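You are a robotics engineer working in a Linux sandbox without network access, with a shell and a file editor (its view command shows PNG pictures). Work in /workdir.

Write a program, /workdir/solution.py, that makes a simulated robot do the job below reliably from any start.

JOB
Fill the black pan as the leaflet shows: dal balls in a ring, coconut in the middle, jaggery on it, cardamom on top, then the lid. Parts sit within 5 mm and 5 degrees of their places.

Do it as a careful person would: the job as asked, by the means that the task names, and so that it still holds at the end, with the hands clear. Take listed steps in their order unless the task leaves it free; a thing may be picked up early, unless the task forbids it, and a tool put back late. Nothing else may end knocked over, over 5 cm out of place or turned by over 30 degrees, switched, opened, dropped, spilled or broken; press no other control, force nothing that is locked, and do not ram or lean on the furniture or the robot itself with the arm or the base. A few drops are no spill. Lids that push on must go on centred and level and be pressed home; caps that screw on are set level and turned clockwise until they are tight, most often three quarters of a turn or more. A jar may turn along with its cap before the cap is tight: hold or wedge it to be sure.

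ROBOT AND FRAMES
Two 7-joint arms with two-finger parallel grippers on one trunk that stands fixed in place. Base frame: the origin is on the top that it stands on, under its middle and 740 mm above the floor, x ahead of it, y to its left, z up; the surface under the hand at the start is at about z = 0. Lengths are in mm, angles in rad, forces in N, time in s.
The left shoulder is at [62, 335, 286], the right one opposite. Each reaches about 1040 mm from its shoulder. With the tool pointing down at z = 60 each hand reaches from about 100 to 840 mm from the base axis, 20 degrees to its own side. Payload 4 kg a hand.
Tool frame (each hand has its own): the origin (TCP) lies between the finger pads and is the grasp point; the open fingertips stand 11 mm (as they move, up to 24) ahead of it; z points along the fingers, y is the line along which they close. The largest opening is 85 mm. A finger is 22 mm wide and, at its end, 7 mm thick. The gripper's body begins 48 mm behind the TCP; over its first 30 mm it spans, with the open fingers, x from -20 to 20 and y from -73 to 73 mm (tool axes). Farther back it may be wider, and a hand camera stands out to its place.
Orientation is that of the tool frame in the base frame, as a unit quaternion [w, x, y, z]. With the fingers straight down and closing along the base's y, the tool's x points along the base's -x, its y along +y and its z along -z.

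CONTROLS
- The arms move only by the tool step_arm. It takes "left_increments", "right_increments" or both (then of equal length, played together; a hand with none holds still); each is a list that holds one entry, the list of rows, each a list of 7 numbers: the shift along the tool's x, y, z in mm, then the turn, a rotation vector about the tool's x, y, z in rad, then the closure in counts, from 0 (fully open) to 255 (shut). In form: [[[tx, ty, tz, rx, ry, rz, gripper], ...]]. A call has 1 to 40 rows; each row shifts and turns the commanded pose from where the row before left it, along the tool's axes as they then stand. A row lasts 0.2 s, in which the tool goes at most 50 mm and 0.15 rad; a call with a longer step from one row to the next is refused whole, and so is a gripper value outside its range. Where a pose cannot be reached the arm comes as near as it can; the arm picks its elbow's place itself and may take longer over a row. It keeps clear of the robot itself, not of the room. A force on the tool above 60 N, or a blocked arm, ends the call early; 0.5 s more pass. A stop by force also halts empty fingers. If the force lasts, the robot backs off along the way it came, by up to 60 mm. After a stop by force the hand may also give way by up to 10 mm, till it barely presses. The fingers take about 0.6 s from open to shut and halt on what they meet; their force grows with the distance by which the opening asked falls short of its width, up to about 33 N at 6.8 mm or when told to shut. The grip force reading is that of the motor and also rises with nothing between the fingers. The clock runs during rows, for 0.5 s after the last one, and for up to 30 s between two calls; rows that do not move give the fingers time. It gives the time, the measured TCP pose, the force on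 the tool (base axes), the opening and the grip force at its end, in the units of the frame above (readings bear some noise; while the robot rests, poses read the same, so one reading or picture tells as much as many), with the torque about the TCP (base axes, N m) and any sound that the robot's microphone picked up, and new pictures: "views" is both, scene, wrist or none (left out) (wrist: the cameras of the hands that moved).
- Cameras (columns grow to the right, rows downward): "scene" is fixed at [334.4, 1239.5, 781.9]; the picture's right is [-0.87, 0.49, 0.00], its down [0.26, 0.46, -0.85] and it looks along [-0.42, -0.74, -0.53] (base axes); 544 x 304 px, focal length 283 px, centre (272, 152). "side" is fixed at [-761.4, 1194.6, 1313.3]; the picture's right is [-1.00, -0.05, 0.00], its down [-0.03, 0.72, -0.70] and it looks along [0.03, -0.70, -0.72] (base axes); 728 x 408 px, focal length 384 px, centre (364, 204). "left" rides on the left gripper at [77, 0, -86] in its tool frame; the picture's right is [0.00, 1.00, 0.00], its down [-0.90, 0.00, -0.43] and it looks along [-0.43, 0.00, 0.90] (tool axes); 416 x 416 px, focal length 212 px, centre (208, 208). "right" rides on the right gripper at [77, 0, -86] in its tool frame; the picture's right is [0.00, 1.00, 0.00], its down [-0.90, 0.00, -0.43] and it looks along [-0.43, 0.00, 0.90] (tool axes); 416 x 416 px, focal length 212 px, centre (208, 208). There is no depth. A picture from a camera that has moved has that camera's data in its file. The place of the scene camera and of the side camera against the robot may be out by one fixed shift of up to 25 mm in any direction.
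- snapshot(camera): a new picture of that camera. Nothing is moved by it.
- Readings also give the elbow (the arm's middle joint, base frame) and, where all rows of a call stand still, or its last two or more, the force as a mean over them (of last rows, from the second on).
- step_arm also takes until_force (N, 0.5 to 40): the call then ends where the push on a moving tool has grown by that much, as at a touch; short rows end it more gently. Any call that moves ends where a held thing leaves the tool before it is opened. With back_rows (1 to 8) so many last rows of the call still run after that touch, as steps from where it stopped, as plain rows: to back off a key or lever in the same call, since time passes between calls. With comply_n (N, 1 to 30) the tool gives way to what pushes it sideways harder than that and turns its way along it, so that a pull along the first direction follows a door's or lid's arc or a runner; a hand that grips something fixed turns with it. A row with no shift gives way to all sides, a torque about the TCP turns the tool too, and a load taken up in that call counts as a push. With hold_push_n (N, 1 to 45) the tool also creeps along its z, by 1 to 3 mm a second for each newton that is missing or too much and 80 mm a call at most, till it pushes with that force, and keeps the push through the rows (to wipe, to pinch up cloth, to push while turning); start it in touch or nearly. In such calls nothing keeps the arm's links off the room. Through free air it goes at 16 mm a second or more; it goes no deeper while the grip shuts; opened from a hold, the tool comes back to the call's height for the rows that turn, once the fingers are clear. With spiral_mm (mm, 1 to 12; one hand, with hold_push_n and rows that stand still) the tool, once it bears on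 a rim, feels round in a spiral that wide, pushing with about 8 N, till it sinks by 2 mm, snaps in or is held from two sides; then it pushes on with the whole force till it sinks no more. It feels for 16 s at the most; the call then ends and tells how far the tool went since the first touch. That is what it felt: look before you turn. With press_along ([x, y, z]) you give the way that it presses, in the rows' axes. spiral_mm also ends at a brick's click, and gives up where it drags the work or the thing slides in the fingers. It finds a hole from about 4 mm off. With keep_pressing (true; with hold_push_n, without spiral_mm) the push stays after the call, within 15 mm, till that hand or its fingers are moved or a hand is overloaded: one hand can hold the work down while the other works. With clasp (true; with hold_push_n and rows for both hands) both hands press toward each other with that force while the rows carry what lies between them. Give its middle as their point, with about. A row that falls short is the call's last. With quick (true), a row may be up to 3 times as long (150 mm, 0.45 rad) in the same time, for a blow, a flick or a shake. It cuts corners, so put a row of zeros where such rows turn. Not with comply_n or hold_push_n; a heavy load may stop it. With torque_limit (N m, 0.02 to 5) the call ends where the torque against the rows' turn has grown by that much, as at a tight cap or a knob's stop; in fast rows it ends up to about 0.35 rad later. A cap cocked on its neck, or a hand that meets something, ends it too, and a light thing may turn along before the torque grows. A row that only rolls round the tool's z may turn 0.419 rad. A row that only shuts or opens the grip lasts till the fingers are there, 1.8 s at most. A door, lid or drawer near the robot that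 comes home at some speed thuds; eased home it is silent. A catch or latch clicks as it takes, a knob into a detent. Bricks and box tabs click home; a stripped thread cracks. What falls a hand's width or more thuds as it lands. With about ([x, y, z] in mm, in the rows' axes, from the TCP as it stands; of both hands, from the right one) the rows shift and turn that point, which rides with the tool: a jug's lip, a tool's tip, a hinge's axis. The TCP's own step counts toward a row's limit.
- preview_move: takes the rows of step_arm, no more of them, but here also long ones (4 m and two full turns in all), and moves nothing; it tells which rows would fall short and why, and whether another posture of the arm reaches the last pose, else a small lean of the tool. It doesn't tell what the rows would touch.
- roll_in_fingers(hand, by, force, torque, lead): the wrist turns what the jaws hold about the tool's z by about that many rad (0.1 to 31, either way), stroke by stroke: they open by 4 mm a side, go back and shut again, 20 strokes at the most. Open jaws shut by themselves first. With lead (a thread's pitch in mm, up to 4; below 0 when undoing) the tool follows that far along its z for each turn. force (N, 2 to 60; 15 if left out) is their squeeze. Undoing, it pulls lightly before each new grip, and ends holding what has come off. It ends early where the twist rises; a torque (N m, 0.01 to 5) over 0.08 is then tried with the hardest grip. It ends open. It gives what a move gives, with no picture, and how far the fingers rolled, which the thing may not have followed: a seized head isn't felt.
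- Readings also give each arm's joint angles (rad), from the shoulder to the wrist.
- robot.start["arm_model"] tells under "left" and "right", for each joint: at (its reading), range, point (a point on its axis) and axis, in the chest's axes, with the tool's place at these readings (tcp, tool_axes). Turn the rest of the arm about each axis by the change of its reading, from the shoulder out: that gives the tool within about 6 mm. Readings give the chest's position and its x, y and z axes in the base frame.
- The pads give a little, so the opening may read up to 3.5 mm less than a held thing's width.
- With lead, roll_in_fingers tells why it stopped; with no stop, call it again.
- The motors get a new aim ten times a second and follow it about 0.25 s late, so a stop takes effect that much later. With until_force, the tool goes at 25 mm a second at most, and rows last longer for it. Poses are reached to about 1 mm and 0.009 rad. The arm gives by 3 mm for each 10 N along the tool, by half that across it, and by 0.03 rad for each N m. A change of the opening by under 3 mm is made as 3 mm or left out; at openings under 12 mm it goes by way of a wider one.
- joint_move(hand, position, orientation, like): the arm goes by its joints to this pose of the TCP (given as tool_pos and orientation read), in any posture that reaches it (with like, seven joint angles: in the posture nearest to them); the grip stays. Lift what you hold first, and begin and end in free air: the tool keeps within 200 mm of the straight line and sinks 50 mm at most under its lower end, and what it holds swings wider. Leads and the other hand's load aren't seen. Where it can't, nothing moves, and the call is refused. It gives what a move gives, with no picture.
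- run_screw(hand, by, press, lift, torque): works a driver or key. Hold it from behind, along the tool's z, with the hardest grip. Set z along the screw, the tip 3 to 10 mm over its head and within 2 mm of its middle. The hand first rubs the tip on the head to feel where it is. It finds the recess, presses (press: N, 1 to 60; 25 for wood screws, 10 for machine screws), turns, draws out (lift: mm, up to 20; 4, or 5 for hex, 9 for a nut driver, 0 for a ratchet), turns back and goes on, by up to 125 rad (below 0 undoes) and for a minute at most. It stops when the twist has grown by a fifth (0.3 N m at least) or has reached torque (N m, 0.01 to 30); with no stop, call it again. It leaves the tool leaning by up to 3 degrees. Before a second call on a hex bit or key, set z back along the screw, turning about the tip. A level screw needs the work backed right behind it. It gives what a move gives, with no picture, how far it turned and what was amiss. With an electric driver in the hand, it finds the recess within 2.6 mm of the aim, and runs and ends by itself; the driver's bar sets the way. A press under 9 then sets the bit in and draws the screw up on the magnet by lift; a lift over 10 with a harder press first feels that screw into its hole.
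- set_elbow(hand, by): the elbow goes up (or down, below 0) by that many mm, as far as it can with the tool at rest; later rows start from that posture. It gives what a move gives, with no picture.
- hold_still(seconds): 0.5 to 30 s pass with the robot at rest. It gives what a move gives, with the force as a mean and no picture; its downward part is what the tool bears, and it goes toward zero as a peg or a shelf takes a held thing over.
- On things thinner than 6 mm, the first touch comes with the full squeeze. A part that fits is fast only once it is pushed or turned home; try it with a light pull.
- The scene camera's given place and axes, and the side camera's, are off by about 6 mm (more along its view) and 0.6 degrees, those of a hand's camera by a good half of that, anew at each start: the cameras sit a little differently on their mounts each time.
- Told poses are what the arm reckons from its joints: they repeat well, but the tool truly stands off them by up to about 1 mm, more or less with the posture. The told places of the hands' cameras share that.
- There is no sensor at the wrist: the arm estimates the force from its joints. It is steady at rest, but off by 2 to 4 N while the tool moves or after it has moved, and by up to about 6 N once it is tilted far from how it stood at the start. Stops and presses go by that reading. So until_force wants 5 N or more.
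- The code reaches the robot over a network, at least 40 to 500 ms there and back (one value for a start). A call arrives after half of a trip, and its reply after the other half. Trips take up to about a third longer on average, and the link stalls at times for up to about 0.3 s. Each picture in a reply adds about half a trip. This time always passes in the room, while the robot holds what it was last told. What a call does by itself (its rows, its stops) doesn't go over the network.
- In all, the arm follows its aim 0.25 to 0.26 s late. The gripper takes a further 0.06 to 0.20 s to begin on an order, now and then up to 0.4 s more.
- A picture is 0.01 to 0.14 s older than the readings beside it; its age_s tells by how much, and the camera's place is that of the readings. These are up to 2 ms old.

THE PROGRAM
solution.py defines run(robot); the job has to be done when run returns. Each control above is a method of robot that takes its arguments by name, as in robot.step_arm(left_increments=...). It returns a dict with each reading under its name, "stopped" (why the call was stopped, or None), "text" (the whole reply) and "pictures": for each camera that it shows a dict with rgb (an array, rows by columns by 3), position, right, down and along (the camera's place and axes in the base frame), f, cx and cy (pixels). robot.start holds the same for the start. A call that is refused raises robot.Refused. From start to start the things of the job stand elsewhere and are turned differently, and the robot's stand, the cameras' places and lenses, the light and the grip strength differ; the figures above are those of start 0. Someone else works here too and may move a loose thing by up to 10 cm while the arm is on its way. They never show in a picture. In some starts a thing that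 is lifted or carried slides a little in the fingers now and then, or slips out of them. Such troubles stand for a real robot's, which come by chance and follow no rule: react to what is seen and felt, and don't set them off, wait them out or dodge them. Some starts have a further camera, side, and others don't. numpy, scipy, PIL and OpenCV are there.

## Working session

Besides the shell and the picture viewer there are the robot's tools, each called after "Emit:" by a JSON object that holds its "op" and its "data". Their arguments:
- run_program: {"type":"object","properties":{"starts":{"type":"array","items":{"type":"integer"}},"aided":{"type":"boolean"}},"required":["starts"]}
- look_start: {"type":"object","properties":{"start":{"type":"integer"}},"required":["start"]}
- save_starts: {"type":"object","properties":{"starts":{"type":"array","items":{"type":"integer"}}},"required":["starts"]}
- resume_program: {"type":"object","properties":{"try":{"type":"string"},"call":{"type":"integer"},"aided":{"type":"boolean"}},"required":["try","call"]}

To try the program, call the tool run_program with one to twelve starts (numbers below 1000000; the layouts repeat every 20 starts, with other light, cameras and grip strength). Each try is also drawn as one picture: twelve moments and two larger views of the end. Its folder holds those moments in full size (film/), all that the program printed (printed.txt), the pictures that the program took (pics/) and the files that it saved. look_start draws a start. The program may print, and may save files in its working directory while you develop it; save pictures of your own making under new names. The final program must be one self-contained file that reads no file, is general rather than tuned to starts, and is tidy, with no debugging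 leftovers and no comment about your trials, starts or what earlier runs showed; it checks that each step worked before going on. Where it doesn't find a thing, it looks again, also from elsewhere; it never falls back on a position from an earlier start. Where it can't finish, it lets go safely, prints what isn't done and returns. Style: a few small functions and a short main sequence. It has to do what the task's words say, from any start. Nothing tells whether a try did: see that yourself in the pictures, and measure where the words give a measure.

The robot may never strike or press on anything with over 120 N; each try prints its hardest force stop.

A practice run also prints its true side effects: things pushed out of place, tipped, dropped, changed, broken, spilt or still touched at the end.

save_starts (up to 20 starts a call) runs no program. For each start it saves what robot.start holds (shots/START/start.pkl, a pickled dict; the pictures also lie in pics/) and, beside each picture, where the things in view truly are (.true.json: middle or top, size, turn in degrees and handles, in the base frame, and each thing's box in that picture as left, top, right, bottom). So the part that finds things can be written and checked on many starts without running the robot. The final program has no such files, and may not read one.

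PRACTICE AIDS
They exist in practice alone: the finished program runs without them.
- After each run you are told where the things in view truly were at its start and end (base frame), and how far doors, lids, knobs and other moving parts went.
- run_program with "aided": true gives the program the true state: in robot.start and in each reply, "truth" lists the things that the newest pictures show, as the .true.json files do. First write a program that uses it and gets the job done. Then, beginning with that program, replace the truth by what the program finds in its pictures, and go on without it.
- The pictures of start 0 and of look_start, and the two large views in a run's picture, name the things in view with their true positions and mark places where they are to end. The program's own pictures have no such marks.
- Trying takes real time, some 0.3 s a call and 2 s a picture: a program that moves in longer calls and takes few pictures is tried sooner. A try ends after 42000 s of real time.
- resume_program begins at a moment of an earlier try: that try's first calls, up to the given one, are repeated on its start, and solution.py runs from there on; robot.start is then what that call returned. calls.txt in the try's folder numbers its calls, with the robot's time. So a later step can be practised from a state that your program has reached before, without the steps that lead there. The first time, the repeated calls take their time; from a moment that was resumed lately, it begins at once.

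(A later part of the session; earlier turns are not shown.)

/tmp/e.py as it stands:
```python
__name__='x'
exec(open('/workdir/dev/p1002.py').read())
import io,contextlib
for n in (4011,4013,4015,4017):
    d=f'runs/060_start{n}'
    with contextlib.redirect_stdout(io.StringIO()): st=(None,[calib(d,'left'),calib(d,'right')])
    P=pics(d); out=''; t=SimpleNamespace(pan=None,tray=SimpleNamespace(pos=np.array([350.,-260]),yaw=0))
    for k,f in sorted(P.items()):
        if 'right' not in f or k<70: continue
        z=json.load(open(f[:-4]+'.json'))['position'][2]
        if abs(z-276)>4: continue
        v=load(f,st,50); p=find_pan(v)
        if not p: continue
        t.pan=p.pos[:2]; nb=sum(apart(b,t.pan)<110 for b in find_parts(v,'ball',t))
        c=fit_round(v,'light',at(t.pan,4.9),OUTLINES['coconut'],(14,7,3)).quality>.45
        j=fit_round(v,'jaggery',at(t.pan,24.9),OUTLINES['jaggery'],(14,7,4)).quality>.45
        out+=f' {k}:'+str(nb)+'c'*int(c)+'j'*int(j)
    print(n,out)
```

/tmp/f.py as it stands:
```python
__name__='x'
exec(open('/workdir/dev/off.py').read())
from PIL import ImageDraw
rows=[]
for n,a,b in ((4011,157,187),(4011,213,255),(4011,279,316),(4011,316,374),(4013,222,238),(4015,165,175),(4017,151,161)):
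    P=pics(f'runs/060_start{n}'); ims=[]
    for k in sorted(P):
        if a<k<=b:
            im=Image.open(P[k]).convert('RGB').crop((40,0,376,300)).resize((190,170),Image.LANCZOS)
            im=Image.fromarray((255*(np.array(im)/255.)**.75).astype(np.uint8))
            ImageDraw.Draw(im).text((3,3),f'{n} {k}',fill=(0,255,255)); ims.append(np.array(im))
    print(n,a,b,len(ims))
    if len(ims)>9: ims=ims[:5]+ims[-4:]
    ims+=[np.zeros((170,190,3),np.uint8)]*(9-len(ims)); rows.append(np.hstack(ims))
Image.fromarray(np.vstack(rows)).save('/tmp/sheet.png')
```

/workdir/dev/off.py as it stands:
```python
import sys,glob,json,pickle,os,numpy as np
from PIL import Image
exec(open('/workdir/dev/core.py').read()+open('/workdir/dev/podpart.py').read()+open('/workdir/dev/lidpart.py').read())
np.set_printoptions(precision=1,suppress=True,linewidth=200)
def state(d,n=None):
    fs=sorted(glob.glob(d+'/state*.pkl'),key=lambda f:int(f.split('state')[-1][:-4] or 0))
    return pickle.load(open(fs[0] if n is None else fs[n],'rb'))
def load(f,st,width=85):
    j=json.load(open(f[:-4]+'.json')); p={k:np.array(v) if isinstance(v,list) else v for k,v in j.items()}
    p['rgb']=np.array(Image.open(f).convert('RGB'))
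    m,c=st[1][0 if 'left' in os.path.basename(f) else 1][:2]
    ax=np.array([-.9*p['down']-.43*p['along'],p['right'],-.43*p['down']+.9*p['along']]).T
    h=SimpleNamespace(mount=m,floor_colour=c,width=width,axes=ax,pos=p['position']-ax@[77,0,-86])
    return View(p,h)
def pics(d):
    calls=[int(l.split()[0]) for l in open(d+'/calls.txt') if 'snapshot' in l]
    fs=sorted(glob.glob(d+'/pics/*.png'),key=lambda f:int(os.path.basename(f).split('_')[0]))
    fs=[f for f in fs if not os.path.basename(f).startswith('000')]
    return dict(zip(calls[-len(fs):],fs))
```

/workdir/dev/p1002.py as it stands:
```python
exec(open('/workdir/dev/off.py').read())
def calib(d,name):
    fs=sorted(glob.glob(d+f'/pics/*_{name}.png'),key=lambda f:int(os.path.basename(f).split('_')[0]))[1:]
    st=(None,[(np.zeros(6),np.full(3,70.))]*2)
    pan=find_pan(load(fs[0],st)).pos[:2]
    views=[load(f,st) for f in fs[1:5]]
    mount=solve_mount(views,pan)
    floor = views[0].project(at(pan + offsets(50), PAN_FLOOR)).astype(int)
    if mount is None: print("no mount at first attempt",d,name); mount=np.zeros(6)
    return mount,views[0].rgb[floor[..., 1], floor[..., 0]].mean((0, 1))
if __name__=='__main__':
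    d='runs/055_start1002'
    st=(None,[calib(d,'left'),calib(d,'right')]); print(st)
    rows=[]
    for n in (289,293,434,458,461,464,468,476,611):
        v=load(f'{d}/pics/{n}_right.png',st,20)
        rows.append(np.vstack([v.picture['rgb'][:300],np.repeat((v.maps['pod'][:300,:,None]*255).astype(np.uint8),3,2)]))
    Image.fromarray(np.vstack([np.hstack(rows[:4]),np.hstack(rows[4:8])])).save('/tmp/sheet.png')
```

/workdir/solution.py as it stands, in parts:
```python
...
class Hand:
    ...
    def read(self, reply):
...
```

View /tmp/sheet.png

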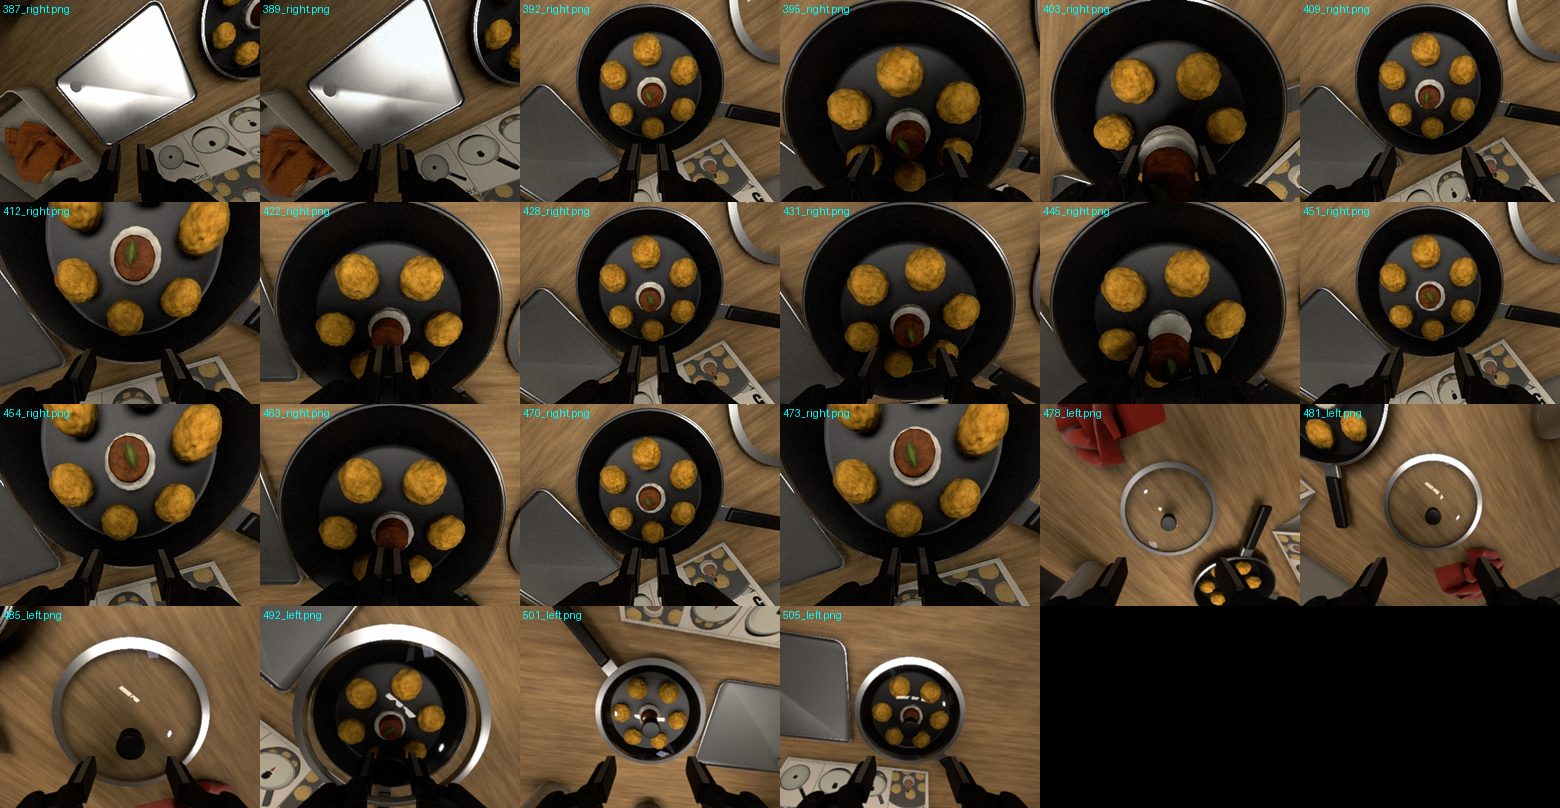

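Emit:
{"op": "run_program", "data": {"starts": [6000,6002,6005,6007,6009,6010,6011,6014,6016,6018]}}

```text
start 6000: the program ran to its end; ended at 791 s after 379 calls; force stops 0; side effects: none; picture: runs/063_start6000/film.png
truly, at the start (base frame, mm): black puran pan middle [404.0, 67.0, 25.0], turned -90.0 degrees; dal ball middle [274.0, -159.0, 21.0], turned 88.0 degrees; dal ball middle [272.0, -234.0, 21.0], turned 138.0 degrees; dal ball middle [349.0, -162.0, 21.0], turned -172.0 degrees; dal ball middle [347.0, -237.0, 21.0], turned -122.0 degrees; dal ball middle [424.0, -164.0, 21.0], turned -72.0 degrees; dal ball middle [421.0, -239.0, 21.0], turned -22.0 degrees; coconut cake middle [408.0, -339.0, 14.0], turned 88.0 degrees; jaggery block middle [322.0, -313.0, 15.0], turned 88.0 degrees; glass lid middle [358.0, 322.0, 34.0], turned -90.0 degrees; puran leaflet middle [644.0, -96.0, 133.0], turned -90.0 degrees; ingredient tray middle [346.0, -262.0, 9.0], turned -92.0 degrees; orange t-shirt middle [377.0, -568.0, 36.0], its own corners (two of the hem, then the upper outer ends) [[373.0, -489.0, 5.0], [381.0, -561.0, 5.0], [279.0, -617.0, 5.0], [454.0, -513.0, 5.0]], the middle of its top edge [355.0, -652.0, 9.0], 21% lying open; washing basket middle [368.0, -565.0, 40.0], turned 180.0 degrees
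truly, at the end (base frame, mm): black puran pan middle [404.0, 67.0, 25.0], turned -90.0 degrees; dal ball middle [428.0, 66.0, 22.0], turned 118.0 degrees; dal ball middle [310.0, -2.0, 22.0], turned 26.0 degrees; dal ball middle [369.0, 102.0, 22.0], turned 142.0 degrees; dal ball middle [428.0, -2.0, 22.0], turned -95.0 degrees; dal ball middle [309.0, 65.0, 22.0], turned -98.0 degrees; dal ball middle [369.0, -37.0, 22.0], turned 47.0 degrees; coconut cake middle [367.0, 30.0, 15.0], turned 139.0 degrees; jaggery block middle [366.0, 32.0, 36.0], turned 134.0 degrees; glass lid middle [371.0, 30.0, 76.0], turned -89.0 degrees; orange t-shirt middle [377.0, -568.0, 36.0], its own corners (two of the hem, then the upper outer ends) [[373.0, -489.0, 5.0], [381.0, -561.0, 5.0], [279.0, -617.0, 5.0], [454.0, -513.0, 5.0]], the middle of its top edge [355.0, -652.0, 9.0], 21% lying open; washing basket middle [368.0, -565.0, 40.0], turned 180.0 degrees; red napkin middle [393.0, 579.0, 15.0], its own corners [[360.0, 549.0, 1.0], [303.0, 609.0, 7.0], [362.0, 640.0, 3.0], [485.0, 483.0, 1.0]], 33% lying open; ingredient tray middle [346.0, -261.0, 9.0], turned -92.0 degrees

start 6002: the program ran to its end; ended at 765 s after 408 calls; force stops 0; side effects: none; picture: runs/063_start6002/film.png
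truly, at the start (base frame, mm): black puran pan middle [402.0, 64.0, 25.0], turned -91.0 degrees; dal ball middle [283.0, -160.0, 21.0], turned 90.0 degrees; dal ball middle [283.0, -235.0, 21.0], turned 140.0 degrees; dal ball middle [358.0, -160.0, 21.0], turned -170.0 degrees; dal ball middle [358.0, -235.0, 21.0], turned -120.0 degrees; dal ball middle [433.0, -160.0, 21.0], turned -70.0 degrees; dal ball middle [433.0, -235.0, 21.0], turned -20.0 degrees; coconut cake middle [423.0, -335.0, 14.0], turned 90.0 degrees; jaggery block middle [336.0, -312.0, 15.0], turned 90.0 degrees; large cardamom middle [334.0, -381.0, 8.0], turned 141.0 degrees; glass lid middle [360.0, 319.0, 34.0], turned -91.0 degrees; ingredient tray middle [358.0, -260.0, 9.0], turned -90.0 degrees; orange t-shirt middle [378.0, -568.0, 36.0], its own corners (two of the hem, then the upper outer ends) [[373.0, -489.0, 5.0], [381.0, -561.0, 5.0], [279.0, -617.0, 5.0], [454.0, -513.0, 5.0]], the middle of its top edge [355.0, -652.0, 9.0], 21% lying open; washing basket middle [368.0, -565.0, 40.0], turned -180.0 degrees; puran leaflet middle [640.0, -104.0, 133.0], turned -91.0 degrees
truly, at the end (base frame, mm): black puran pan middle [402.0, 64.0, 25.0], turned -91.0 degrees; dal ball middle [367.0, 96.0, 22.0], turned -3.0 degrees; dal ball middle [307.0, -5.0, 22.0], turned -161.0 degrees; dal ball middle [305.0, 63.0, 22.0], turned -151.0 degrees; dal ball middle [424.0, -6.0, 22.0], turned -105.0 degrees; dal ball middle [426.0, 63.0, 22.0], turned -47.0 degrees; dal ball middle [366.0, -40.0, 22.0], turned -71.0 degrees; coconut cake middle [365.0, 31.0, 15.0], turned 79.0 degrees; jaggery block middle [365.0, 28.0, 36.0], turned 138.0 degrees; glass lid middle [367.0, 28.0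, 76.0], turned -90.0 degrees; orange t-shirt middle [378.0, -568.0, 36.0], its own corners (two of the hem, then the upper outer ends) [[373.0, -489.0, 5.0], [381.0, -561.0, 5.0], [279.0, -617.0, 5.0], [454.0, -513.0, 5.0]], the middle of its top edge [355.0, -652.0, 9.0], 21% lying open; washing basket middle [368.0, -565.0, 40.0], turned -180.0 degrees; red napkin middle [393.0, 579.0, 15.0], its own corners [[360.0, 550.0, 1.0], [303.0, 609.0, 7.0], [362.0, 640.0, 3.0], [485.0, 483.0, 1.0]], 33% lying open; ingredient tray middle [358.0, -260.0, 9.0], turned -90.0 degrees

start 6005: the program ran to its end; ended at 794 s after 405 calls; force stops 0; side effects: none; picture: runs/063_start6005/film.png
truly, at the start (base frame, mm): black puran pan middle [408.0, 79.0, 25.0], turned -91.0 degrees; dal ball middle [275.0, -176.0, 21.0], turned 94.0 degrees; dal ball middle [279.0, -251.0, 21.0], turned 144.0 degrees; dal ball middle [349.0, -172.0, 21.0], turned -166.0 degrees; dal ball middle [354.0, -246.0, 21.0], turned -116.0 degrees; dal ball middle [424.0, -167.0, 21.0], turned -66.0 degrees; dal ball middle [429.0, -242.0, 21.0], turned -16.0 degrees; coconut cake middle [425.0, -342.0, 14.0], turned 94.0 degrees; jaggery block middle [337.0, -325.0, 15.0], turned 94.0 degrees; large cardamom middle [286.0, -313.0, 8.0], turned -144.0 degrees; glass lid middle [366.0, 335.0, 34.0], turned -91.0 degrees; ingredient tray middle [356.0, -271.0, 9.0], turned -86.0 degrees; puran leaflet middle [646.0, -88.0, 133.0], turned -91.0 degrees; orange t-shirt middle [378.0, -568.0, 36.0], its own corners (two of the hem, then the upper outer ends) [[373.0, -489.0, 5.0], [381.0, -561.0, 5.0], [279.0, -617.0, 5.0], [454.0, -513.0, 5.0]], the middle of its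 top edge [355.0, -652.0, 9.0], 21% lying open; washing basket middle [368.0, -565.0, 40.0], turned -180.0 degrees
truly, at the end (base frame, mm): black puran pan middle [408.0, 79.0, 25.0], turned -91.0 degrees; dal ball middle [372.0, 114.0, 22.0], turned 4.0 degrees; dal ball middle [372.0, -24.0, 22.0], turned 79.0 degrees; dal ball middle [432.0, 11.0, 22.0], turned -161.0 degrees; dal ball middle [313.0, 11.0, 22.0], turned -38.0 degrees; dal ball middle [434.0, 79.0, 22.0], turned -13.0 degrees; dal ball middle [313.0, 81.0, 22.0], turned -21.0 degrees; coconut cake middle [371.0, 47.0, 15.0], turned 176.0 degrees; jaggery block middle [372.0, 44.0, 36.0], turned 142.0 degrees; glass lid middle [375.0, 43.0, 76.0], turned -89.0 degrees; orange t-shirt middle [378.0, -568.0, 36.0], its own corners (two of the hem, then the upper outer ends) [[373.0, -489.0, 5.0], [381.0, -561.0, 5.0], [279.0, -617.0, 5.0], [454.0, -513.0, 5.0]], the middle of its top edge [355.0, -652.0, 9.0], 21% lying open; washing basket middle [368.0, -565.0, 40.0], turned -180.0 degrees; red napkin middle [393.0, 579.0, 15.0], its own corners [[360.0, 550.0, 1.0], [303.0, 609.0, 7.0], [362.0, 640.0, 3.0], [485.0, 483.0, 1.0]], 33% lying open; ingredient tray middle [354.0, -273.0, 9.0], turned -86.0 degrees

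start 6007: the program ran to its end; ended at 805 s after 384 calls; force stops 0; side effects: none; picture: runs/063_start6007/film.png
truly, at the start (base frame, mm): black puran pan middle [403.0, 100.0, 25.0], turned -89.0 degrees; dal ball middle [283.0, -160.0, 21.0], turned 90.0 degrees; dal ball middle [283.0, -235.0, 21.0], turned 140.0 degrees; dal ball middle [358.0, -160.0, 21.0], turned -170.0 degrees; dal ball middle [358.0, -235.0, 21.0], turned -120.0 degrees; dal ball middle [433.0, -160.0, 21.0], turned -70.0 degrees; dal ball middle [433.0, -235.0, 21.0], turned -20.0 degrees; coconut cake middle [423.0, -335.0, 14.0], turned 90.0 degrees; jaggery block middle [336.0, -312.0, 15.0], turned 90.0 degrees; large cardamom middle [304.0, -389.0, 8.0], turned 127.0 degrees; glass lid middle [354.0, 355.0, 34.0], turned -89.0 degrees; ingredient tray middle [358.0, -260.0, 9.0], turned -90.0 degrees; puran leaflet middle [645.0, -61.0, 133.0], turned -89.0 degrees; orange t-shirt middle [378.0, -568.0, 36.0], its own corners (two of the hem, then the upper outer ends) [[373.0, -489.0, 5.0], [381.0, -561.0, 5.0], [279.0, -617.0, 5.0], [454.0, -513.0, 5.0]], the middle of its top edge [355.0, -652.0, 9.0], 21% lying open; washing basket middle [368.0, -565.0, 40.0], turned -180.0 degrees
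truly, at the end (base frame, mm): black puran pan middle [403.0, 100.0, 25.0], turned -89.0 degrees; dal ball middle [307.0, 99.0, 22.0], turned 62.0 degrees; dal ball middle [429.0, 34.0, 22.0], turned 141.0 degrees; dal ball middle [367.0, 135.0, 22.0], turned 147.0 degrees; dal ball middle [370.0, -4.0, 22.0], turned -162.0 degrees; dal ball middle [428.0, 101.0, 22.0], turned -44.0 degrees; dal ball middle [310.0, 30.0, 22.0], turned 39.0 degrees; coconut cake middle [368.0, 65.0, 15.0], turned 132.0 degrees; jaggery block middle [369.0, 65.0, 36.0], turned 139.0 degrees; glass lid middle [368.0, 66.0, 76.0], turned -88.0 degrees; orange t-shirt middle [378.0, -568.0, 36.0], its own corners (two of the hem, then the upper outer ends) [[373.0, -489.0, 5.0], [381.0, -561.0, 5.0], [279.0, -617.0, 5.0], [454.0, -513.0, 5.0]], the middle of its top edge [355.0, -652.0, 9.0], 21% lying open; washing basket middle [368.0, -565.0, 40.0], turned -180.0 degrees; red napkin middle [393.0, 579.0, 15.0], its own corners [[360.0, 550.0, 1.0], [303.0, 609.0, 7.0], [362.0, 640.0, 3.0], [485.0, 483.0, 1.0]], 33% lying open; ingredient tray middle [358.0, -260.0, 9.0], turned -90.0 degrees

start 6009: the program ran to its end; ended at 637 s after 374 calls; force stops 0; side effects: none; picture: runs/063_start6009/film.png
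truly, at the start (base frame, mm): black puran pan middle [407.0, 41.0, 25.0], turned -94.0 degrees; dal ball middle [284.0, -212.0, 21.0], turned 85.0 degrees; dal ball middle [277.0, -286.0, 21.0], turned 135.0 degrees; dal ball middle [358.0, -218.0, 21.0], turned -175.0 degrees; dal ball middle [352.0, -293.0, 21.0], turned -125.0 degrees; dal ball middle [433.0, -225.0, 21.0], turned -75.0 degrees; dal ball middle [426.0, -300.0, 21.0], turned -25.0 degrees; coconut cake middle [408.0, -398.0, 14.0], turned 85.0 degrees; jaggery block middle [323.0, -368.0, 15.0], turned 85.0 degrees; large cardamom middle [357.0, -446.0, 8.0], turned 86.0 degrees; glass lid middle [381.0, 299.0, 34.0], turned -94.0 degrees; puran leaflet middle [634.0, -141.0, 133.0], turned -94.0 degrees; ingredient tray middle [349.0, -318.0, 9.0], turned -95.0 degrees; orange t-shirt middle [378.0, -618.0, 36.0], its own corners (two of the hem, then the upper outer ends) [[373.0, -539.0, 5.0], [381.0, -611.0, 5.0], [279.0, -667.0, 5.0], [454.0, -563.0, 5.0]], the middle of its top edge [355.0, -702.0, 9.0], 21% lying open; washing basket middle [368.0, -615.0, 40.0], turned -180.0 degrees
truly, at the end (base frame, mm): black puran pan middle [407.0, 41.0, 25.0], turned -94.0 degrees; dal ball middle [431.0, 40.0, 22.0], turned 112.0 degrees; dal ball middle [305.0, -21.0, 22.0], turned 156.0 degrees; dal ball middle [375.0, 79.0, 22.0], turned 148.0 degrees; dal ball middle [366.0, -61.0, 22.0], turned -160.0 degrees; dal ball middle [312.0, 48.0, 22.0], turned -92.0 degrees; dal ball middle [427.0, -29.0, 22.0], turned -20.0 degrees; coconut cake middle [368.0, 10.0, 15.0], turned -166.0 degrees; jaggery block middle [370.0, 9.0, 36.0], turned 140.0 degrees; glass lid middle [367.0, 10.0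, 76.0], turned -94.0 degrees; orange t-shirt middle [377.0, -621.0, 36.0], its own corners (two of the hem, then the upper outer ends) [[373.0, -541.0, 5.0], [381.0, -614.0, 5.0], [279.0, -670.0, 5.0], [454.0, -566.0, 5.0]], the middle of its top edge [355.0, -705.0, 9.0], 20% lying open; red napkin middle [393.0, 529.0, 15.0], its own corners [[360.0, 500.0, 1.0], [303.0, 559.0, 7.0], [362.0, 590.0, 3.0], [485.0, 433.0, 1.0]], 33% lying open; washing basket middle [368.0, -617.0, 40.0], turned -180.0 degrees; ingredient tray middle [349.0, -318.0, 9.0], turned -95.0 degrees

start 6010: the program ran to its end; ended at 844 s after 400 calls; force stops 0; side effects: none; picture: runs/063_start6010/film.png
truly, at the start (base frame, mm): black puran pan middle [411.0, 124.0, 25.0], turned -90.0 degrees; dal ball middle [283.0, -110.0, 21.0], turned 90.0 degrees; dal ball middle [283.0, -185.0, 21.0], turned 140.0 degrees; dal ball middle [358.0, -110.0, 21.0], turned -170.0 degrees; dal ball middle [358.0, -185.0, 21.0], turned -120.0 degrees; dal ball middle [433.0, -110.0, 21.0], turned -70.0 degrees; dal ball middle [433.0, -185.0, 21.0], turned -20.0 degrees; coconut cake middle [423.0, -285.0, 14.0], turned 90.0 degrees; jaggery block middle [336.0, -262.0, 15.0], turned 90.0 degrees; glass lid middle [366.0, 379.0, 34.0], turned -90.0 degrees; ingredient tray middle [358.0, -210.0, 9.0], turned -90.0 degrees; puran leaflet middle [651.0, -41.0, 133.0], turned -90.0 degrees; orange t-shirt middle [378.0, -518.0, 36.0], its own corners (two of the hem, then the upper outer ends) [[373.0, -439.0, 5.0], [381.0, -511.0, 5.0], [279.0, -567.0, 5.0], [454.0, -463.0, 5.0]], the middle of its top edge [355.0, -602.0, 9.0], 21% lying open; washing basket middle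 [368.0, -515.0, 40.0], turned -180.0 degrees
truly, at the end (base frame, mm): black puran pan middle [411.0, 124.0, 25.0], turned -90.0 degrees; dal ball middle [377.0, 161.0, 22.0], turned 3.0 degrees; dal ball middle [317.0, 56.0, 22.0], turned -157.0 degrees; dal ball middle [316.0, 124.0, 22.0], turned -145.0 degrees; dal ball middle [376.0, 20.0, 22.0], turned -168.0 degrees; dal ball middle [436.0, 125.0, 22.0], turned -39.0 degrees; dal ball middle [436.0, 56.0, 22.0], turned -16.0 degrees; coconut cake middle [377.0, 91.0, 15.0], turned 135.0 degrees; jaggery block middle [377.0, 90.0, 36.0], turned 128.0 degrees; glass lid middle [377.0, 87.0, 76.0], turned -90.0 degrees; orange t-shirt middle [378.0, -518.0, 36.0], its own corners (two of the hem, then the upper outer ends) [[373.0, -439.0, 5.0], [381.0, -511.0, 5.0], [279.0, -567.0, 5.0], [454.0, -463.0, 5.0]], the middle of its top edge [355.0, -602.0, 9.0], 21% lying open; washing basket middle [368.0, -515.0, 40.0], turned -180.0 degrees; red napkin middle [393.0, 629.0, 15.0], its own corners [[360.0, 600.0, 1.0], [303.0, 659.0, 7.0], [362.0, 690.0, 3.0], [485.0, 533.0, 1.0]], 33% lying open; ingredient tray middle [356.0, -211.0, 9.0], turned -91.0 degrees
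truly, parts that move: poli box back wall turns from 90 (shut) to 0 (open) degrees: -0 at the start, -0 to -0 on the way, -0 at the end; poli box lid turns from 90 (shut) to 0 (open) degrees: 0 at the start, 0 to 0 on the way, 0 at the end; poli box left side turns from 90 (shut) to 0 (open) degrees: 0 at the start, 0 to 0 on the way, 0 at the end; poli box lid flap turns from 90 (shut) to 0 (open) degrees: 0 at the start, 0 to 0 on the way, 0 at the end; poli box left lid wing turns from 90 (shut) to 0 (open) degrees: 0 at the start, 0 to 0 on the way, 0 at the end

start 6011: the program ran to its end; ended at 810 s after 367 calls; force stops 0; side effects: none; picture: runs/063_start6011/film.png
truly, at the start (base frame, mm): black puran pan middle [356.0, 151.0, 25.0], turned -93.0 degrees; dal ball middle [214.0, -114.0, 21.0], turned 96.0 degrees; dal ball middle [222.0, -189.0, 21.0], turned 146.0 degrees; dal ball middle [289.0, -107.0, 21.0], turned -164.0 degrees; dal ball middle [297.0, -181.0, 21.0], turned -114.0 degrees; dal ball middle [364.0, -99.0, 21.0], turned -64.0 degrees; dal ball middle [371.0, -174.0, 21.0], turned -14.0 degrees; coconut cake middle [371.0, -274.0, 14.0], turned 96.0 degrees; jaggery block middle [282.0, -260.0, 15.0], turned 96.0 degrees; large cardamom middle [400.0, -322.0, 8.0], turned 94.0 degrees; glass lid middle [323.0, 408.0, 34.0], turned -93.0 degrees; puran leaflet middle [588.0, -24.0, 133.0], turned -93.0 degrees; ingredient tray middle [299.0, -206.0, 9.0], turned -84.0 degrees; orange t-shirt middle [328.0, -518.0, 36.0], its own corners (two of the hem, then the upper outer ends) [[323.0, -439.0, 5.0], [331.0, -511.0, 5.0], [229.0, -567.0, 5.0], [404.0, -463.0, 5.0]], the middle of its top edge [305.0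, -602.0, 9.0], 21% lying open; washing basket middle [318.0, -515.0, 40.0], turned -180.0 degrees
truly, at the end (base frame, mm): black puran pan middle [356.0, 151.0, 25.0], turned -93.0 degrees; dal ball middle [260.0, 154.0, 22.0], turned 58.0 degrees; dal ball middle [377.0, 82.0, 22.0], turned 97.0 degrees; dal ball middle [323.0, 187.0, 22.0], turned 155.0 degrees; dal ball middle [317.0, 49.0, 22.0], turned -170.0 degrees; dal ball middle [382.0, 149.0, 22.0], turned -34.0 degrees; dal ball middle [259.0, 86.0, 22.0], turned 43.0 degrees; coconut cake middle [318.0, 118.0, 15.0], turned 135.0 degrees; jaggery block middle [320.0, 117.0, 36.0], turned 138.0 degrees; glass lid middle [320.0, 116.0, 76.0], turned -93.0 degrees; orange t-shirt middle [328.0, -518.0, 36.0], its own corners (two of the hem, then the upper outer ends) [[323.0, -439.0, 5.0], [331.0, -511.0, 5.0], [229.0, -567.0, 5.0], [404.0, -463.0, 5.0]], the middle of its top edge [305.0, -602.0, 9.0], 21% lying open; washing basket middle [318.0, -515.0, 40.0], turned -180.0 degrees; red napkin middle [343.0, 629.0, 15.0], its own corners [[310.0, 600.0, 1.0], [253.0, 659.0, 7.0], [312.0, 690.0, 3.0], [435.0, 533.0, 1.0]], 33% lying open; ingredient tray middle [299.0, -206.0, 9.0], turned -84.0 degrees

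start 6014: the program ran to its end; ended at 985 s after 524 calls; force stops 0; side effects: none; picture: runs/063_start6014/film.png
truly, at the start (base frame, mm): black puran pan middle [410.0, 65.0, 25.0], turned -90.0 degrees; dal ball middle [283.0, -160.0, 21.0], turned 90.0 degrees; dal ball middle [283.0, -235.0, 21.0], turned 140.0 degrees; dal ball middle [358.0, -160.0, 21.0], turned -170.0 degrees; dal ball middle [358.0, -235.0, 21.0], turned -120.0 degrees; dal ball middle [433.0, -160.0, 21.0], turned -70.0 degrees; dal ball middle [433.0, -235.0, 21.0], turned -20.0 degrees; coconut cake middle [423.0, -335.0, 14.0], turned 90.0 degrees; jaggery block middle [336.0, -312.0, 15.0], turned 90.0 degrees; large cardamom middle [335.0, -422.0, 4.0], turned 112.0 degrees; glass lid middle [365.0, 320.0, 34.0], turned -90.0 degrees; ingredient tray middle [358.0, -260.0, 9.0], turned -90.0 degrees; orange t-shirt middle [378.0, -568.0, 36.0], its own corners (two of the hem, then the upper outer ends) [[373.0, -489.0, 5.0], [381.0, -561.0, 5.0], [279.0, -617.0, 5.0], [454.0, -513.0, 5.0]], the middle of its top edge [355.0, -652.0, 9.0], 21% lying open; puran leaflet middle [651.0, -99.0, 133.0], turned -90.0 degrees; washing basket middle [368.0, -565.0, 40.0], turned -180.0 degrees
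truly, at the end (base frame, mm): black puran pan middle [410.0, 65.0, 25.0], turned -90.0 degrees; dal ball middle [314.0, 67.0, 22.0], turned 59.0 degrees; dal ball middle [375.0, -38.0, 22.0], turned 79.0 degrees; dal ball middle [374.0, 102.0, 22.0], turned 144.0 degrees; dal ball middle [436.0, -4.0, 22.0], turned -107.0 degrees; dal ball middle [435.0, 66.0, 22.0], turned -48.0 degrees; dal ball middle [316.0, -3.0, 22.0], turned 36.0 degrees; coconut cake middle [375.0, 31.0, 15.0], turned 109.0 degrees; jaggery block middle [376.0, 32.0, 36.0], turned 135.0 degrees; glass lid middle [375.0, 31.0, 76.0], turned -90.0 degrees; orange t-shirt middle [378.0, -568.0, 36.0], its own corners (two of the hem, then the upper outer ends) [[373.0, -489.0, 5.0], [381.0, -561.0, 5.0], [279.0, -617.0, 5.0], [454.0, -513.0, 5.0]], the middle of its top edge [355.0, -652.0, 9.0], 21% lying open; washing basket middle [368.0, -565.0, 40.0], turned -180.0 degrees; red napkin middle [393.0, 579.0, 15.0], its own corners [[360.0, 550.0, 1.0], [303.0, 609.0, 7.0], [362.0, 640.0, 3.0], [485.0, 483.0, 1.0]], 33% lying open; ingredient tray middle [357.0, -268.0, 9.0], turned -90.0 degrees
truly, parts that move: poli box back wall turns from 90 (shut) to 0 (open) degrees: -0 at the start, -0 to -0 on the way, -0 at the end; poli box lid turns from 90 (shut) to 0 (open) degrees: 0 at the start, 0 to 0 on the way, 0 at the end; poli box left back ear turns from 90 (shut) to 0 (open) degrees: 0 at the start, 0 to 0 on the way, 0 at the end; poli box inner wall turns from 90 (shut) to 0 (open) degrees: 0 at the start, 0 to 0 on the way, 0 at the end; poli box front wall turns from 90 (shut) to 0 (open) degrees: -0 at the start, -0 to -0 on the way, -0 at the end; poli box left side turns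 from 90 (shut) to 0 (open) degrees: 0 at the start, 0 to 0 on the way, 0 at the end; poli box left lid wing turns from 90 (shut) to 0 (open) degrees: 0 at the start, 0 to 0 on the way, 0 at the end; poli box lid flap turns from 90 (shut) to 0 (open) degrees: 0 at the start, 0 to 0 on the way, 0 at the end

start 6016: the program ran to its end; ended at 1101 s after 453 calls; force stops 0; side effects: none; picture: runs/063_start6016/film.png
truly, at the start (base frame, mm): black puran pan middle [338.0, 203.0, 25.0], turned -91.0 degrees; dal ball middle [233.0, -60.0, 21.0], turned 90.0 degrees; dal ball middle [233.0, -135.0, 21.0], turned 140.0 degrees; dal ball middle [308.0, -60.0, 21.0], turned -170.0 degrees; dal ball middle [308.0, -135.0, 21.0], turned -120.0 degrees; dal ball middle [383.0, -60.0, 21.0], turned -70.0 degrees; dal ball middle [383.0, -135.0, 21.0], turned -20.0 degrees; coconut cake middle [373.0, -235.0, 14.0], turned 90.0 degrees; jaggery block middle [286.0, -212.0, 15.0], turned 90.0 degrees; large cardamom middle [251.0, -321.0, 4.0], turned 73.0 degrees; glass lid middle [298.0, 459.0, 34.0], turned -91.0 degrees; ingredient tray middle [308.0, -160.0, 9.0], turned -90.0 degrees; puran leaflet middle [574.0, 33.0, 133.0], turned -91.0 degrees; orange t-shirt middle [327.0, -468.0, 36.0], its own corners (two of the hem, then the upper outer ends) [[323.0, -389.0, 5.0], [331.0, -461.0, 5.0], [229.0, -517.0, 5.0], [404.0, -413.0, 5.0]], the middle of its top edge [305.0, -552.0, 9.0], 21% lying open; washing basket middle [318.0, -465.0, 40.0], turned 180.0 degrees
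truly, at the end (base frame, mm): black puran pan middle [338.0, 203.0, 25.0], turned -91.0 degrees; dal ball middle [361.0, 200.0, 22.0], turned 122.0 degrees; dal ball middle [241.0, 133.0, 22.0], turned 180.0 degrees; dal ball middle [304.0, 239.0, 22.0], turned 150.0 degrees; dal ball middle [362.0, 133.0, 22.0], turned -128.0 degrees; dal ball middle [243.0, 205.0, 22.0], turned -59.0 degrees; dal ball middle [301.0, 101.0, 22.0], turned -79.0 degrees; coconut cake middle [301.0, 168.0, 15.0], turned 137.0 degrees; jaggery block middle [302.0, 168.0, 36.0], turned 126.0 degrees; glass lid middle [305.0, 168.0, 76.0], turned -91.0 degrees; orange t-shirt middle [327.0, -468.0, 36.0], its own corners (two of the hem, then the upper outer ends) [[323.0, -389.0, 5.0], [331.0, -461.0, 5.0], [229.0, -517.0, 5.0], [404.0, -413.0, 5.0]], the middle of its top edge [305.0, -552.0, 9.0], 21% lying open; washing basket middle [318.0, -465.0, 40.0], turned 180.0 degrees; red napkin middle [343.0, 679.0, 15.0], its own corners [[310.0, 649.0, 1.0], [253.0, 709.0, 7.0], [312.0, 740.0, 3.0], [435.0, 583.0, 1.0]], 33% lying open; ingredient tray middle [309.0, -160.0, 9.0], turned -90.0 degrees
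truly, parts that move: poli box left back ear turns from 90 (shut) to 0 (open) degrees: 0 at the start, 0 to 0 on the way, 0 at the end; poli box left lid wing turns from 90 (shut) to 0 (open) degrees: 0 at the start, 0 to 0 on the way, 0 at the end; poli box left side turns from 90 (shut) to 0 (open) degrees: 0 at the start, 0 to 0 on the way, 0 at the end

start 6018: the program ran to its end; ended at 781 s after 404 calls; force stops 0; side effects: none; picture: runs/063_start6018/film.png
truly, at the start (base frame, mm): black puran pan middle [409.0, 74.0, 25.0], turned -90.0 degrees; dal ball middle [283.0, -160.0, 21.0], turned 90.0 degrees; dal ball middle [283.0, -235.0, 21.0], turned 140.0 degrees; dal ball middle [358.0, -160.0, 21.0], turned -170.0 degrees; dal ball middle [358.0, -235.0, 21.0], turned -120.0 degrees; dal ball middle [433.0, -160.0, 21.0], turned -70.0 degrees; dal ball middle [433.0, -235.0, 21.0], turned -20.0 degrees; coconut cake middle [423.0, -335.0, 14.0], turned 90.0 degrees; jaggery block middle [336.0, -312.0, 15.0], turned 90.0 degrees; large cardamom middle [414.0, -397.0, 9.0], turned 164.0 degrees; glass lid middle [366.0, 330.0, 34.0], turned -90.0 degrees; orange t-shirt middle [378.0, -568.0, 36.0], its own corners (two of the hem, then the upper outer ends) [[373.0, -489.0, 5.0], [381.0, -561.0, 5.0], [279.0, -617.0, 5.0], [454.0, -513.0, 5.0]], the middle of its top edge [355.0, -652.0, 9.0], 21% lying open; ingredient tray middle [358.0, -260.0, 9.0], turned -90.0 degrees; washing basket middle [368.0, -565.0, 40.0], turned -180.0 degrees; puran leaflet middle [648.0, -92.0, 133.0], turned -90.0 degrees
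truly, at the end (base frame, mm): black puran pan middle [409.0, 74.0, 25.0], turned -90.0 degrees; dal ball middle [433.0, 73.0, 22.0], turned 110.0 degrees; dal ball middle [312.0, 3.0, 22.0], turned -161.0 degrees; dal ball middle [373.0, 107.0, 22.0], turned 145.0 degrees; dal ball middle [371.0, -31.0, 22.0], turned -164.0 degrees; dal ball middle [314.0, 73.0, 22.0], turned -95.0 degrees; dal ball middle [432.0, 3.0, 22.0], turned -23.0 degrees; coconut cake middle [371.0, 39.0, 15.0], turned 100.0 degrees; jaggery block middle [372.0, 38.0, 36.0], turned 136.0 degrees; glass lid middle [375.0, 37.0, 76.0], turned -90.0 degrees; orange t-shirt middle [378.0, -568.0, 36.0], its own corners (two of the hem, then the upper outer ends) [[373.0, -489.0, 5.0], [381.0, -561.0, 5.0], [279.0, -617.0, 5.0], [454.0, -513.0, 5.0]], the middle of its top edge [355.0, -652.0, 9.0], 21% lying open; washing basket middle [368.0, -565.0, 40.0], turned -180.0 degrees; red napkin middle [393.0, 579.0, 15.0], its own corners [[360.0, 550.0, 1.0], [303.0, 609.0, 7.0], [362.0, 640.0, 3.0], [485.0, 483.0, 1.0]], 33% lying open; ingredient tray middle [358.0, -260.0, 9.0], turned -90.0 degrees
```

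```bash
cd /workdir && md5sum solution.py dev/final_063.py runs/063_start6000/solution.py && python3 - <<'EOF'
s=open('/tmp/c2.py').read()
i=s.index('END={'); j=s.index('cols=[]')
new='''END={6000:((404,67,-90),[(428,66),(310,-2),(369,102),(428,-2),(309,65),(369,-37)],(367,30),(366,32),(371,30)),
6002:((402,64,-91),[(367,96),(307,-5),(305,63),(424,-6),(426,63),(366,-40)],(365,31),(365,28),(367,28)),
6005:((408,79,-91),[(372,114),(372,-24),(432,11),(313,11),(434,79),(313,81)],(371,47),(372,44),(375,43)),
6007:((403,100,-89),[(307,99),(429,34),(367,135),(370,-4),(428,101),(310,30)],(368,65),(369,65),(368,66)),
6009:((407,41,-94),[(431,40),(305,-21),(375,79),(366,-61),(312,48),(427,-29)],(368,10),(370,9),(367,10)),
6010:((411,124,-90),[(377,161),(317,56),(316,124),(376,20),(436,125),(436,56)],(377,91),(377,90),(377,87)),
6011:((356,151,-93),[(260,154),(377,82),(323,187),(317,49),(382,149),(259,86)],(318,118),(320,117),(320,116)),
6014:((410,65,-90),[(314,67),(375,-38),(374,102),(436,-4),(435,66),(316,-3)],(375,31),(376,32),(375,31)),
6016:((338,203,-91),[(361,200),(241,133),(304,239),(362,133),(243,205),(301,101)],(301,168),(302,168),(305,168)),
6018:((409,74,-90),[(433,73),(312,3),(373,107),(371,-31),(314,73),(432,3)],(371,39),(372,38),(375,37))}
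'''
open('/tmp/c5.py','w').write((s[:i]+new+s[j:]).replace('059_','063_'))
EOF
python3 /tmp/c5.py; sed "s/for n in (4011,4013,4015,4017)/for n in (6000,6002,6005,6007,6009,6010,6011,6014,6016,6018)/; s/060_/063_/" /tmp/e.py > /tmp/e5.py; python3 /tmp/e5.py; cat runs/063_*/printed.txt | wc -c
```

```text
467ea60bef7f04505d8aa355e44b8c1b  solution.py
467ea60bef7f04505d8aa355e44b8c1b  dev/final_063.py
467ea60bef7f04505d8aa355e44b8c1b  runs/063_start6000/solution.py
6000 balls max 1.5 coconut 2.8 jaggery 3.0 lid 2.8 pod 3.2 mm -0.4 deg
6002 balls max 3.1 coconut 2.0 jaggery 2.1 lid 1.7 pod 3.3 mm 1.1 deg
6005 balls max 2.0 coconut 2.8 jaggery 0.7 lid 3.1 pod 1.0 mm 0.2 deg
6007 balls max 3.1 coconut 0.9 jaggery 0.7 lid 1.7 pod 3.0 mm 0.7 deg
6009 balls max 2.7 coconut 2.2 jaggery 0.6 lid 3.0 pod 2.1 mm 0.7 deg
6010 balls max 3.2 coconut 2.2 jaggery 1.4 lid 2.2 pod 1.8 mm 0.1 deg
6011 balls max 2.0 coconut 1.2 jaggery 1.2 lid 2.0 pod 2.5 mm 0.7 deg
6014 balls max 3.2 coconut 1.0 jaggery 2.2 lid 1.0 pod 4.0 mm 0.9 deg
6016 balls max 2.7 coconut 1.5 jaggery 0.7 lid 2.7 pod 3.5 mm -0.7 deg
6018 balls max 3.2 coconut 3.0 jaggery 2.2 lid 2.2 pod 4.8 mm 0.1 deg
6000  83:1 107:2 130:3 156:4 166:4 201:5 227:6 247:6c 275:6cj 304:6cj 343:6cj
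6002  80:1 104:2 126:3 158:4 179:4 197:4 227:5 247:6 273:6c 307:6cj 329:6cj 373:6cj
6005  81:1 91:1 124:2 152:3 176:4 204:5 226:6 248:6c 273:6cj 313:6cj 353:6cj
6007  78:1 106:2 132:3 162:4 188:5 212:6 232:6c 259:6cj 280:6cj 308:6cj 349:6cj
6009  77:1 103:2 126:3 149:4 173:5 193:6 217:6c 233:6c 255:6cj 274:6cj 300:6cj 338:6cj
6010  80:1 104:2 127:3 155:4 185:5 205:6 229:6c 253:6cj 286:6cj 306:6cj 345:6cj 363:6cj
6011  83:1 108:2 140:3 165:4 198:5 221:6 242:6c 268:6cj 293:6cj 332:6cj
6014  80:1 104:2 135:3 167:4 199:5 223:6 244:6c 269:6cj 300:6cj 361:6cj 426:6cj 449:6cj 489:6cj
6016  82:1 107:2 129:3 154:4 180:5 203:6 223:6c 244:6cj 277:6cj 300:6cj 370:6cj 414:6cj
6018  77:1 112:2 137:3 172:4 194:4 220:5 246:6 275:6c 303:6cj 328:6cj 368:6cj
0
```

View /tmp/sheet.png

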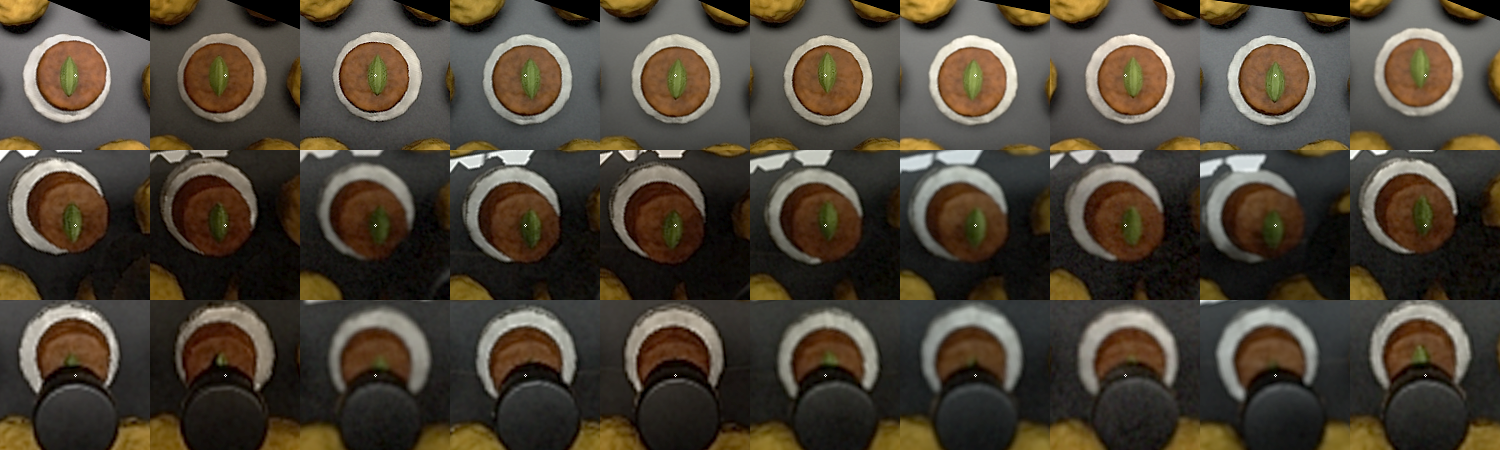

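```bash
cd /workdir && sed -e "s/for n,a,b in .*/for n,a,b in ((6000,156,166),(6002,158,197),(6005,81,91),(6009,217,233),(6018,172,194),(6014,269,449)):/; s/060_/063_/" -e "s/if len(ims)>9: ims=ims\[:5\]+ims\[-4:\]/if len(ims)>9: ims=[ims[i] for i in np.linspace(0,len(ims)-1,9).astype(int)]/" /tmp/f.py > /tmp/f5.py && python3 /tmp/f5.py && python3 -c "import ast;ast.parse(open('solution.py').read())" && tail -14 solution.py
```

```text
6000 156 166 3
6002 158 197 6
6005 81 91 3
6009 217 233 3
6018 172 194 3
6014 269 449 14


def run(robot):
    left, right = Hand(robot, 'left'), Hand(robot, 'right')
    left.other, right.other = right, left
    table = SimpleNamespace(pan=np.array([400., 40]), handle=PI / 4, tray=None, loose=[], in_pan=[], strays=[],
                            undisturbed=[], taken=Counter(), pod=None, pod_upright=False, step=0)
    try:
        prepare(left, right, table)
        fill_and_cover(left, right, table)
    except (Trouble, robot.Refused, ValueError) as reason:
        print(f'Not done: {", ".join(STEPS[table.step:])} ({reason}).')
    for hand in sorted((left, right), key=lambda hand: not hand.holding):
        withdraw(hand)
```

View /tmp/sheet.png

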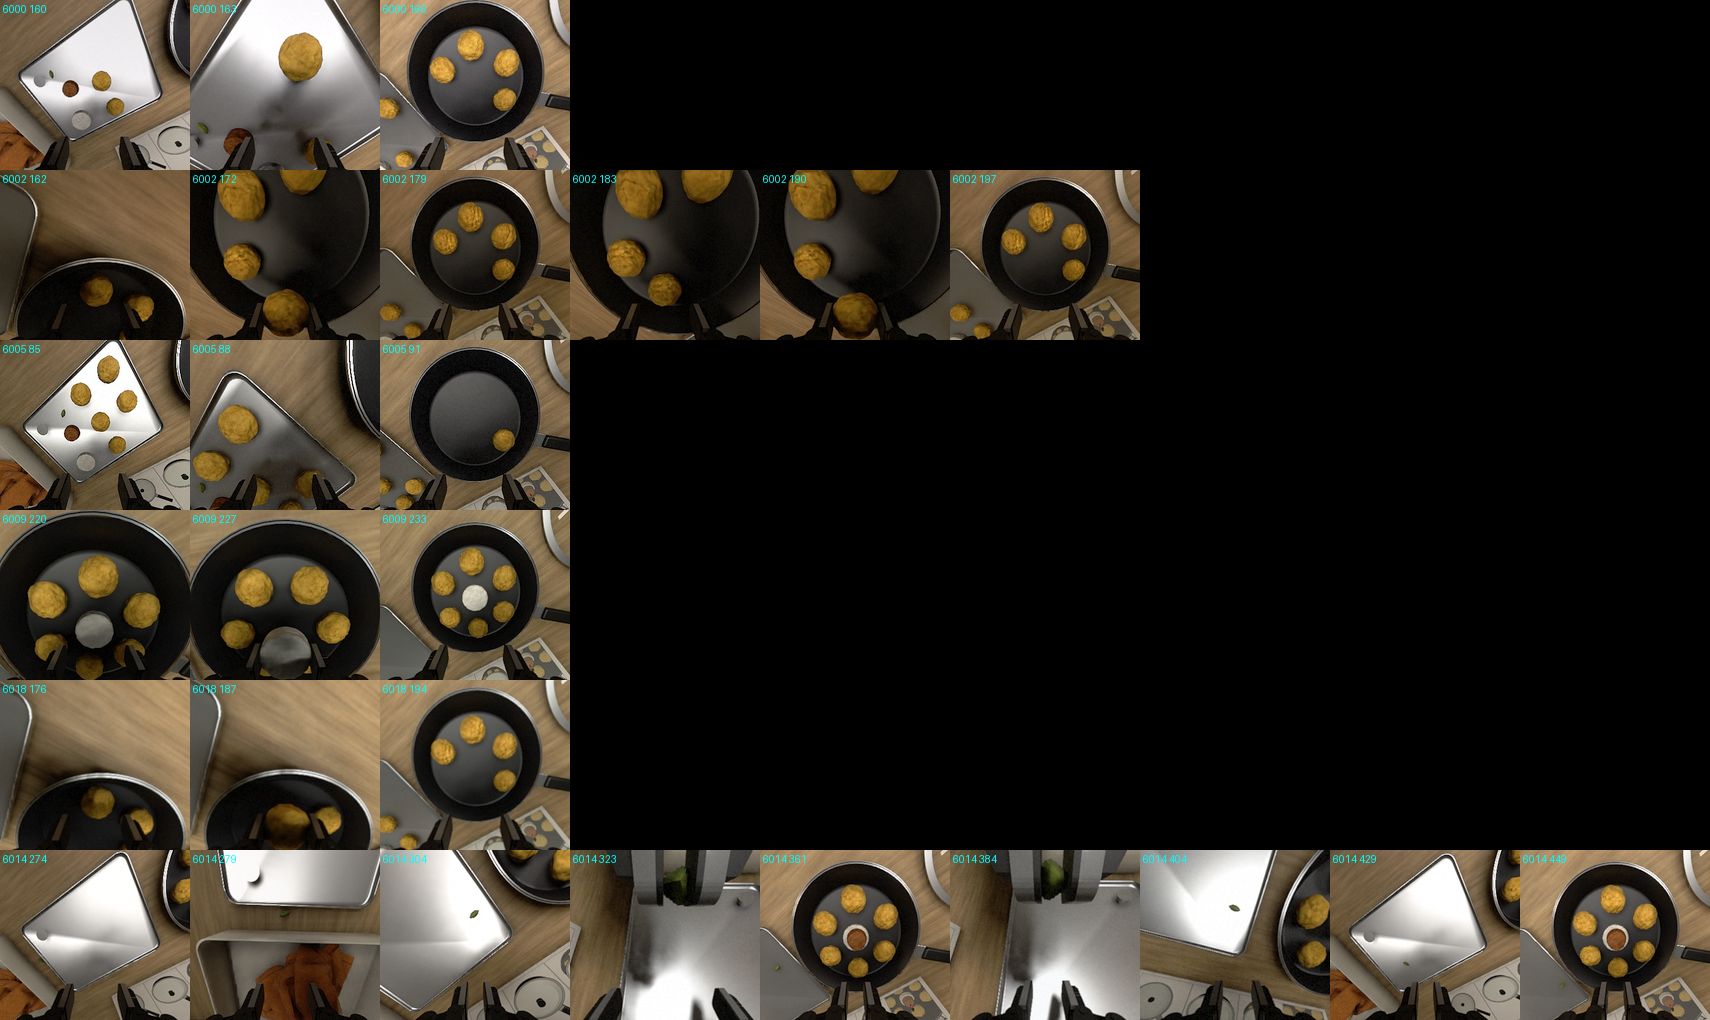

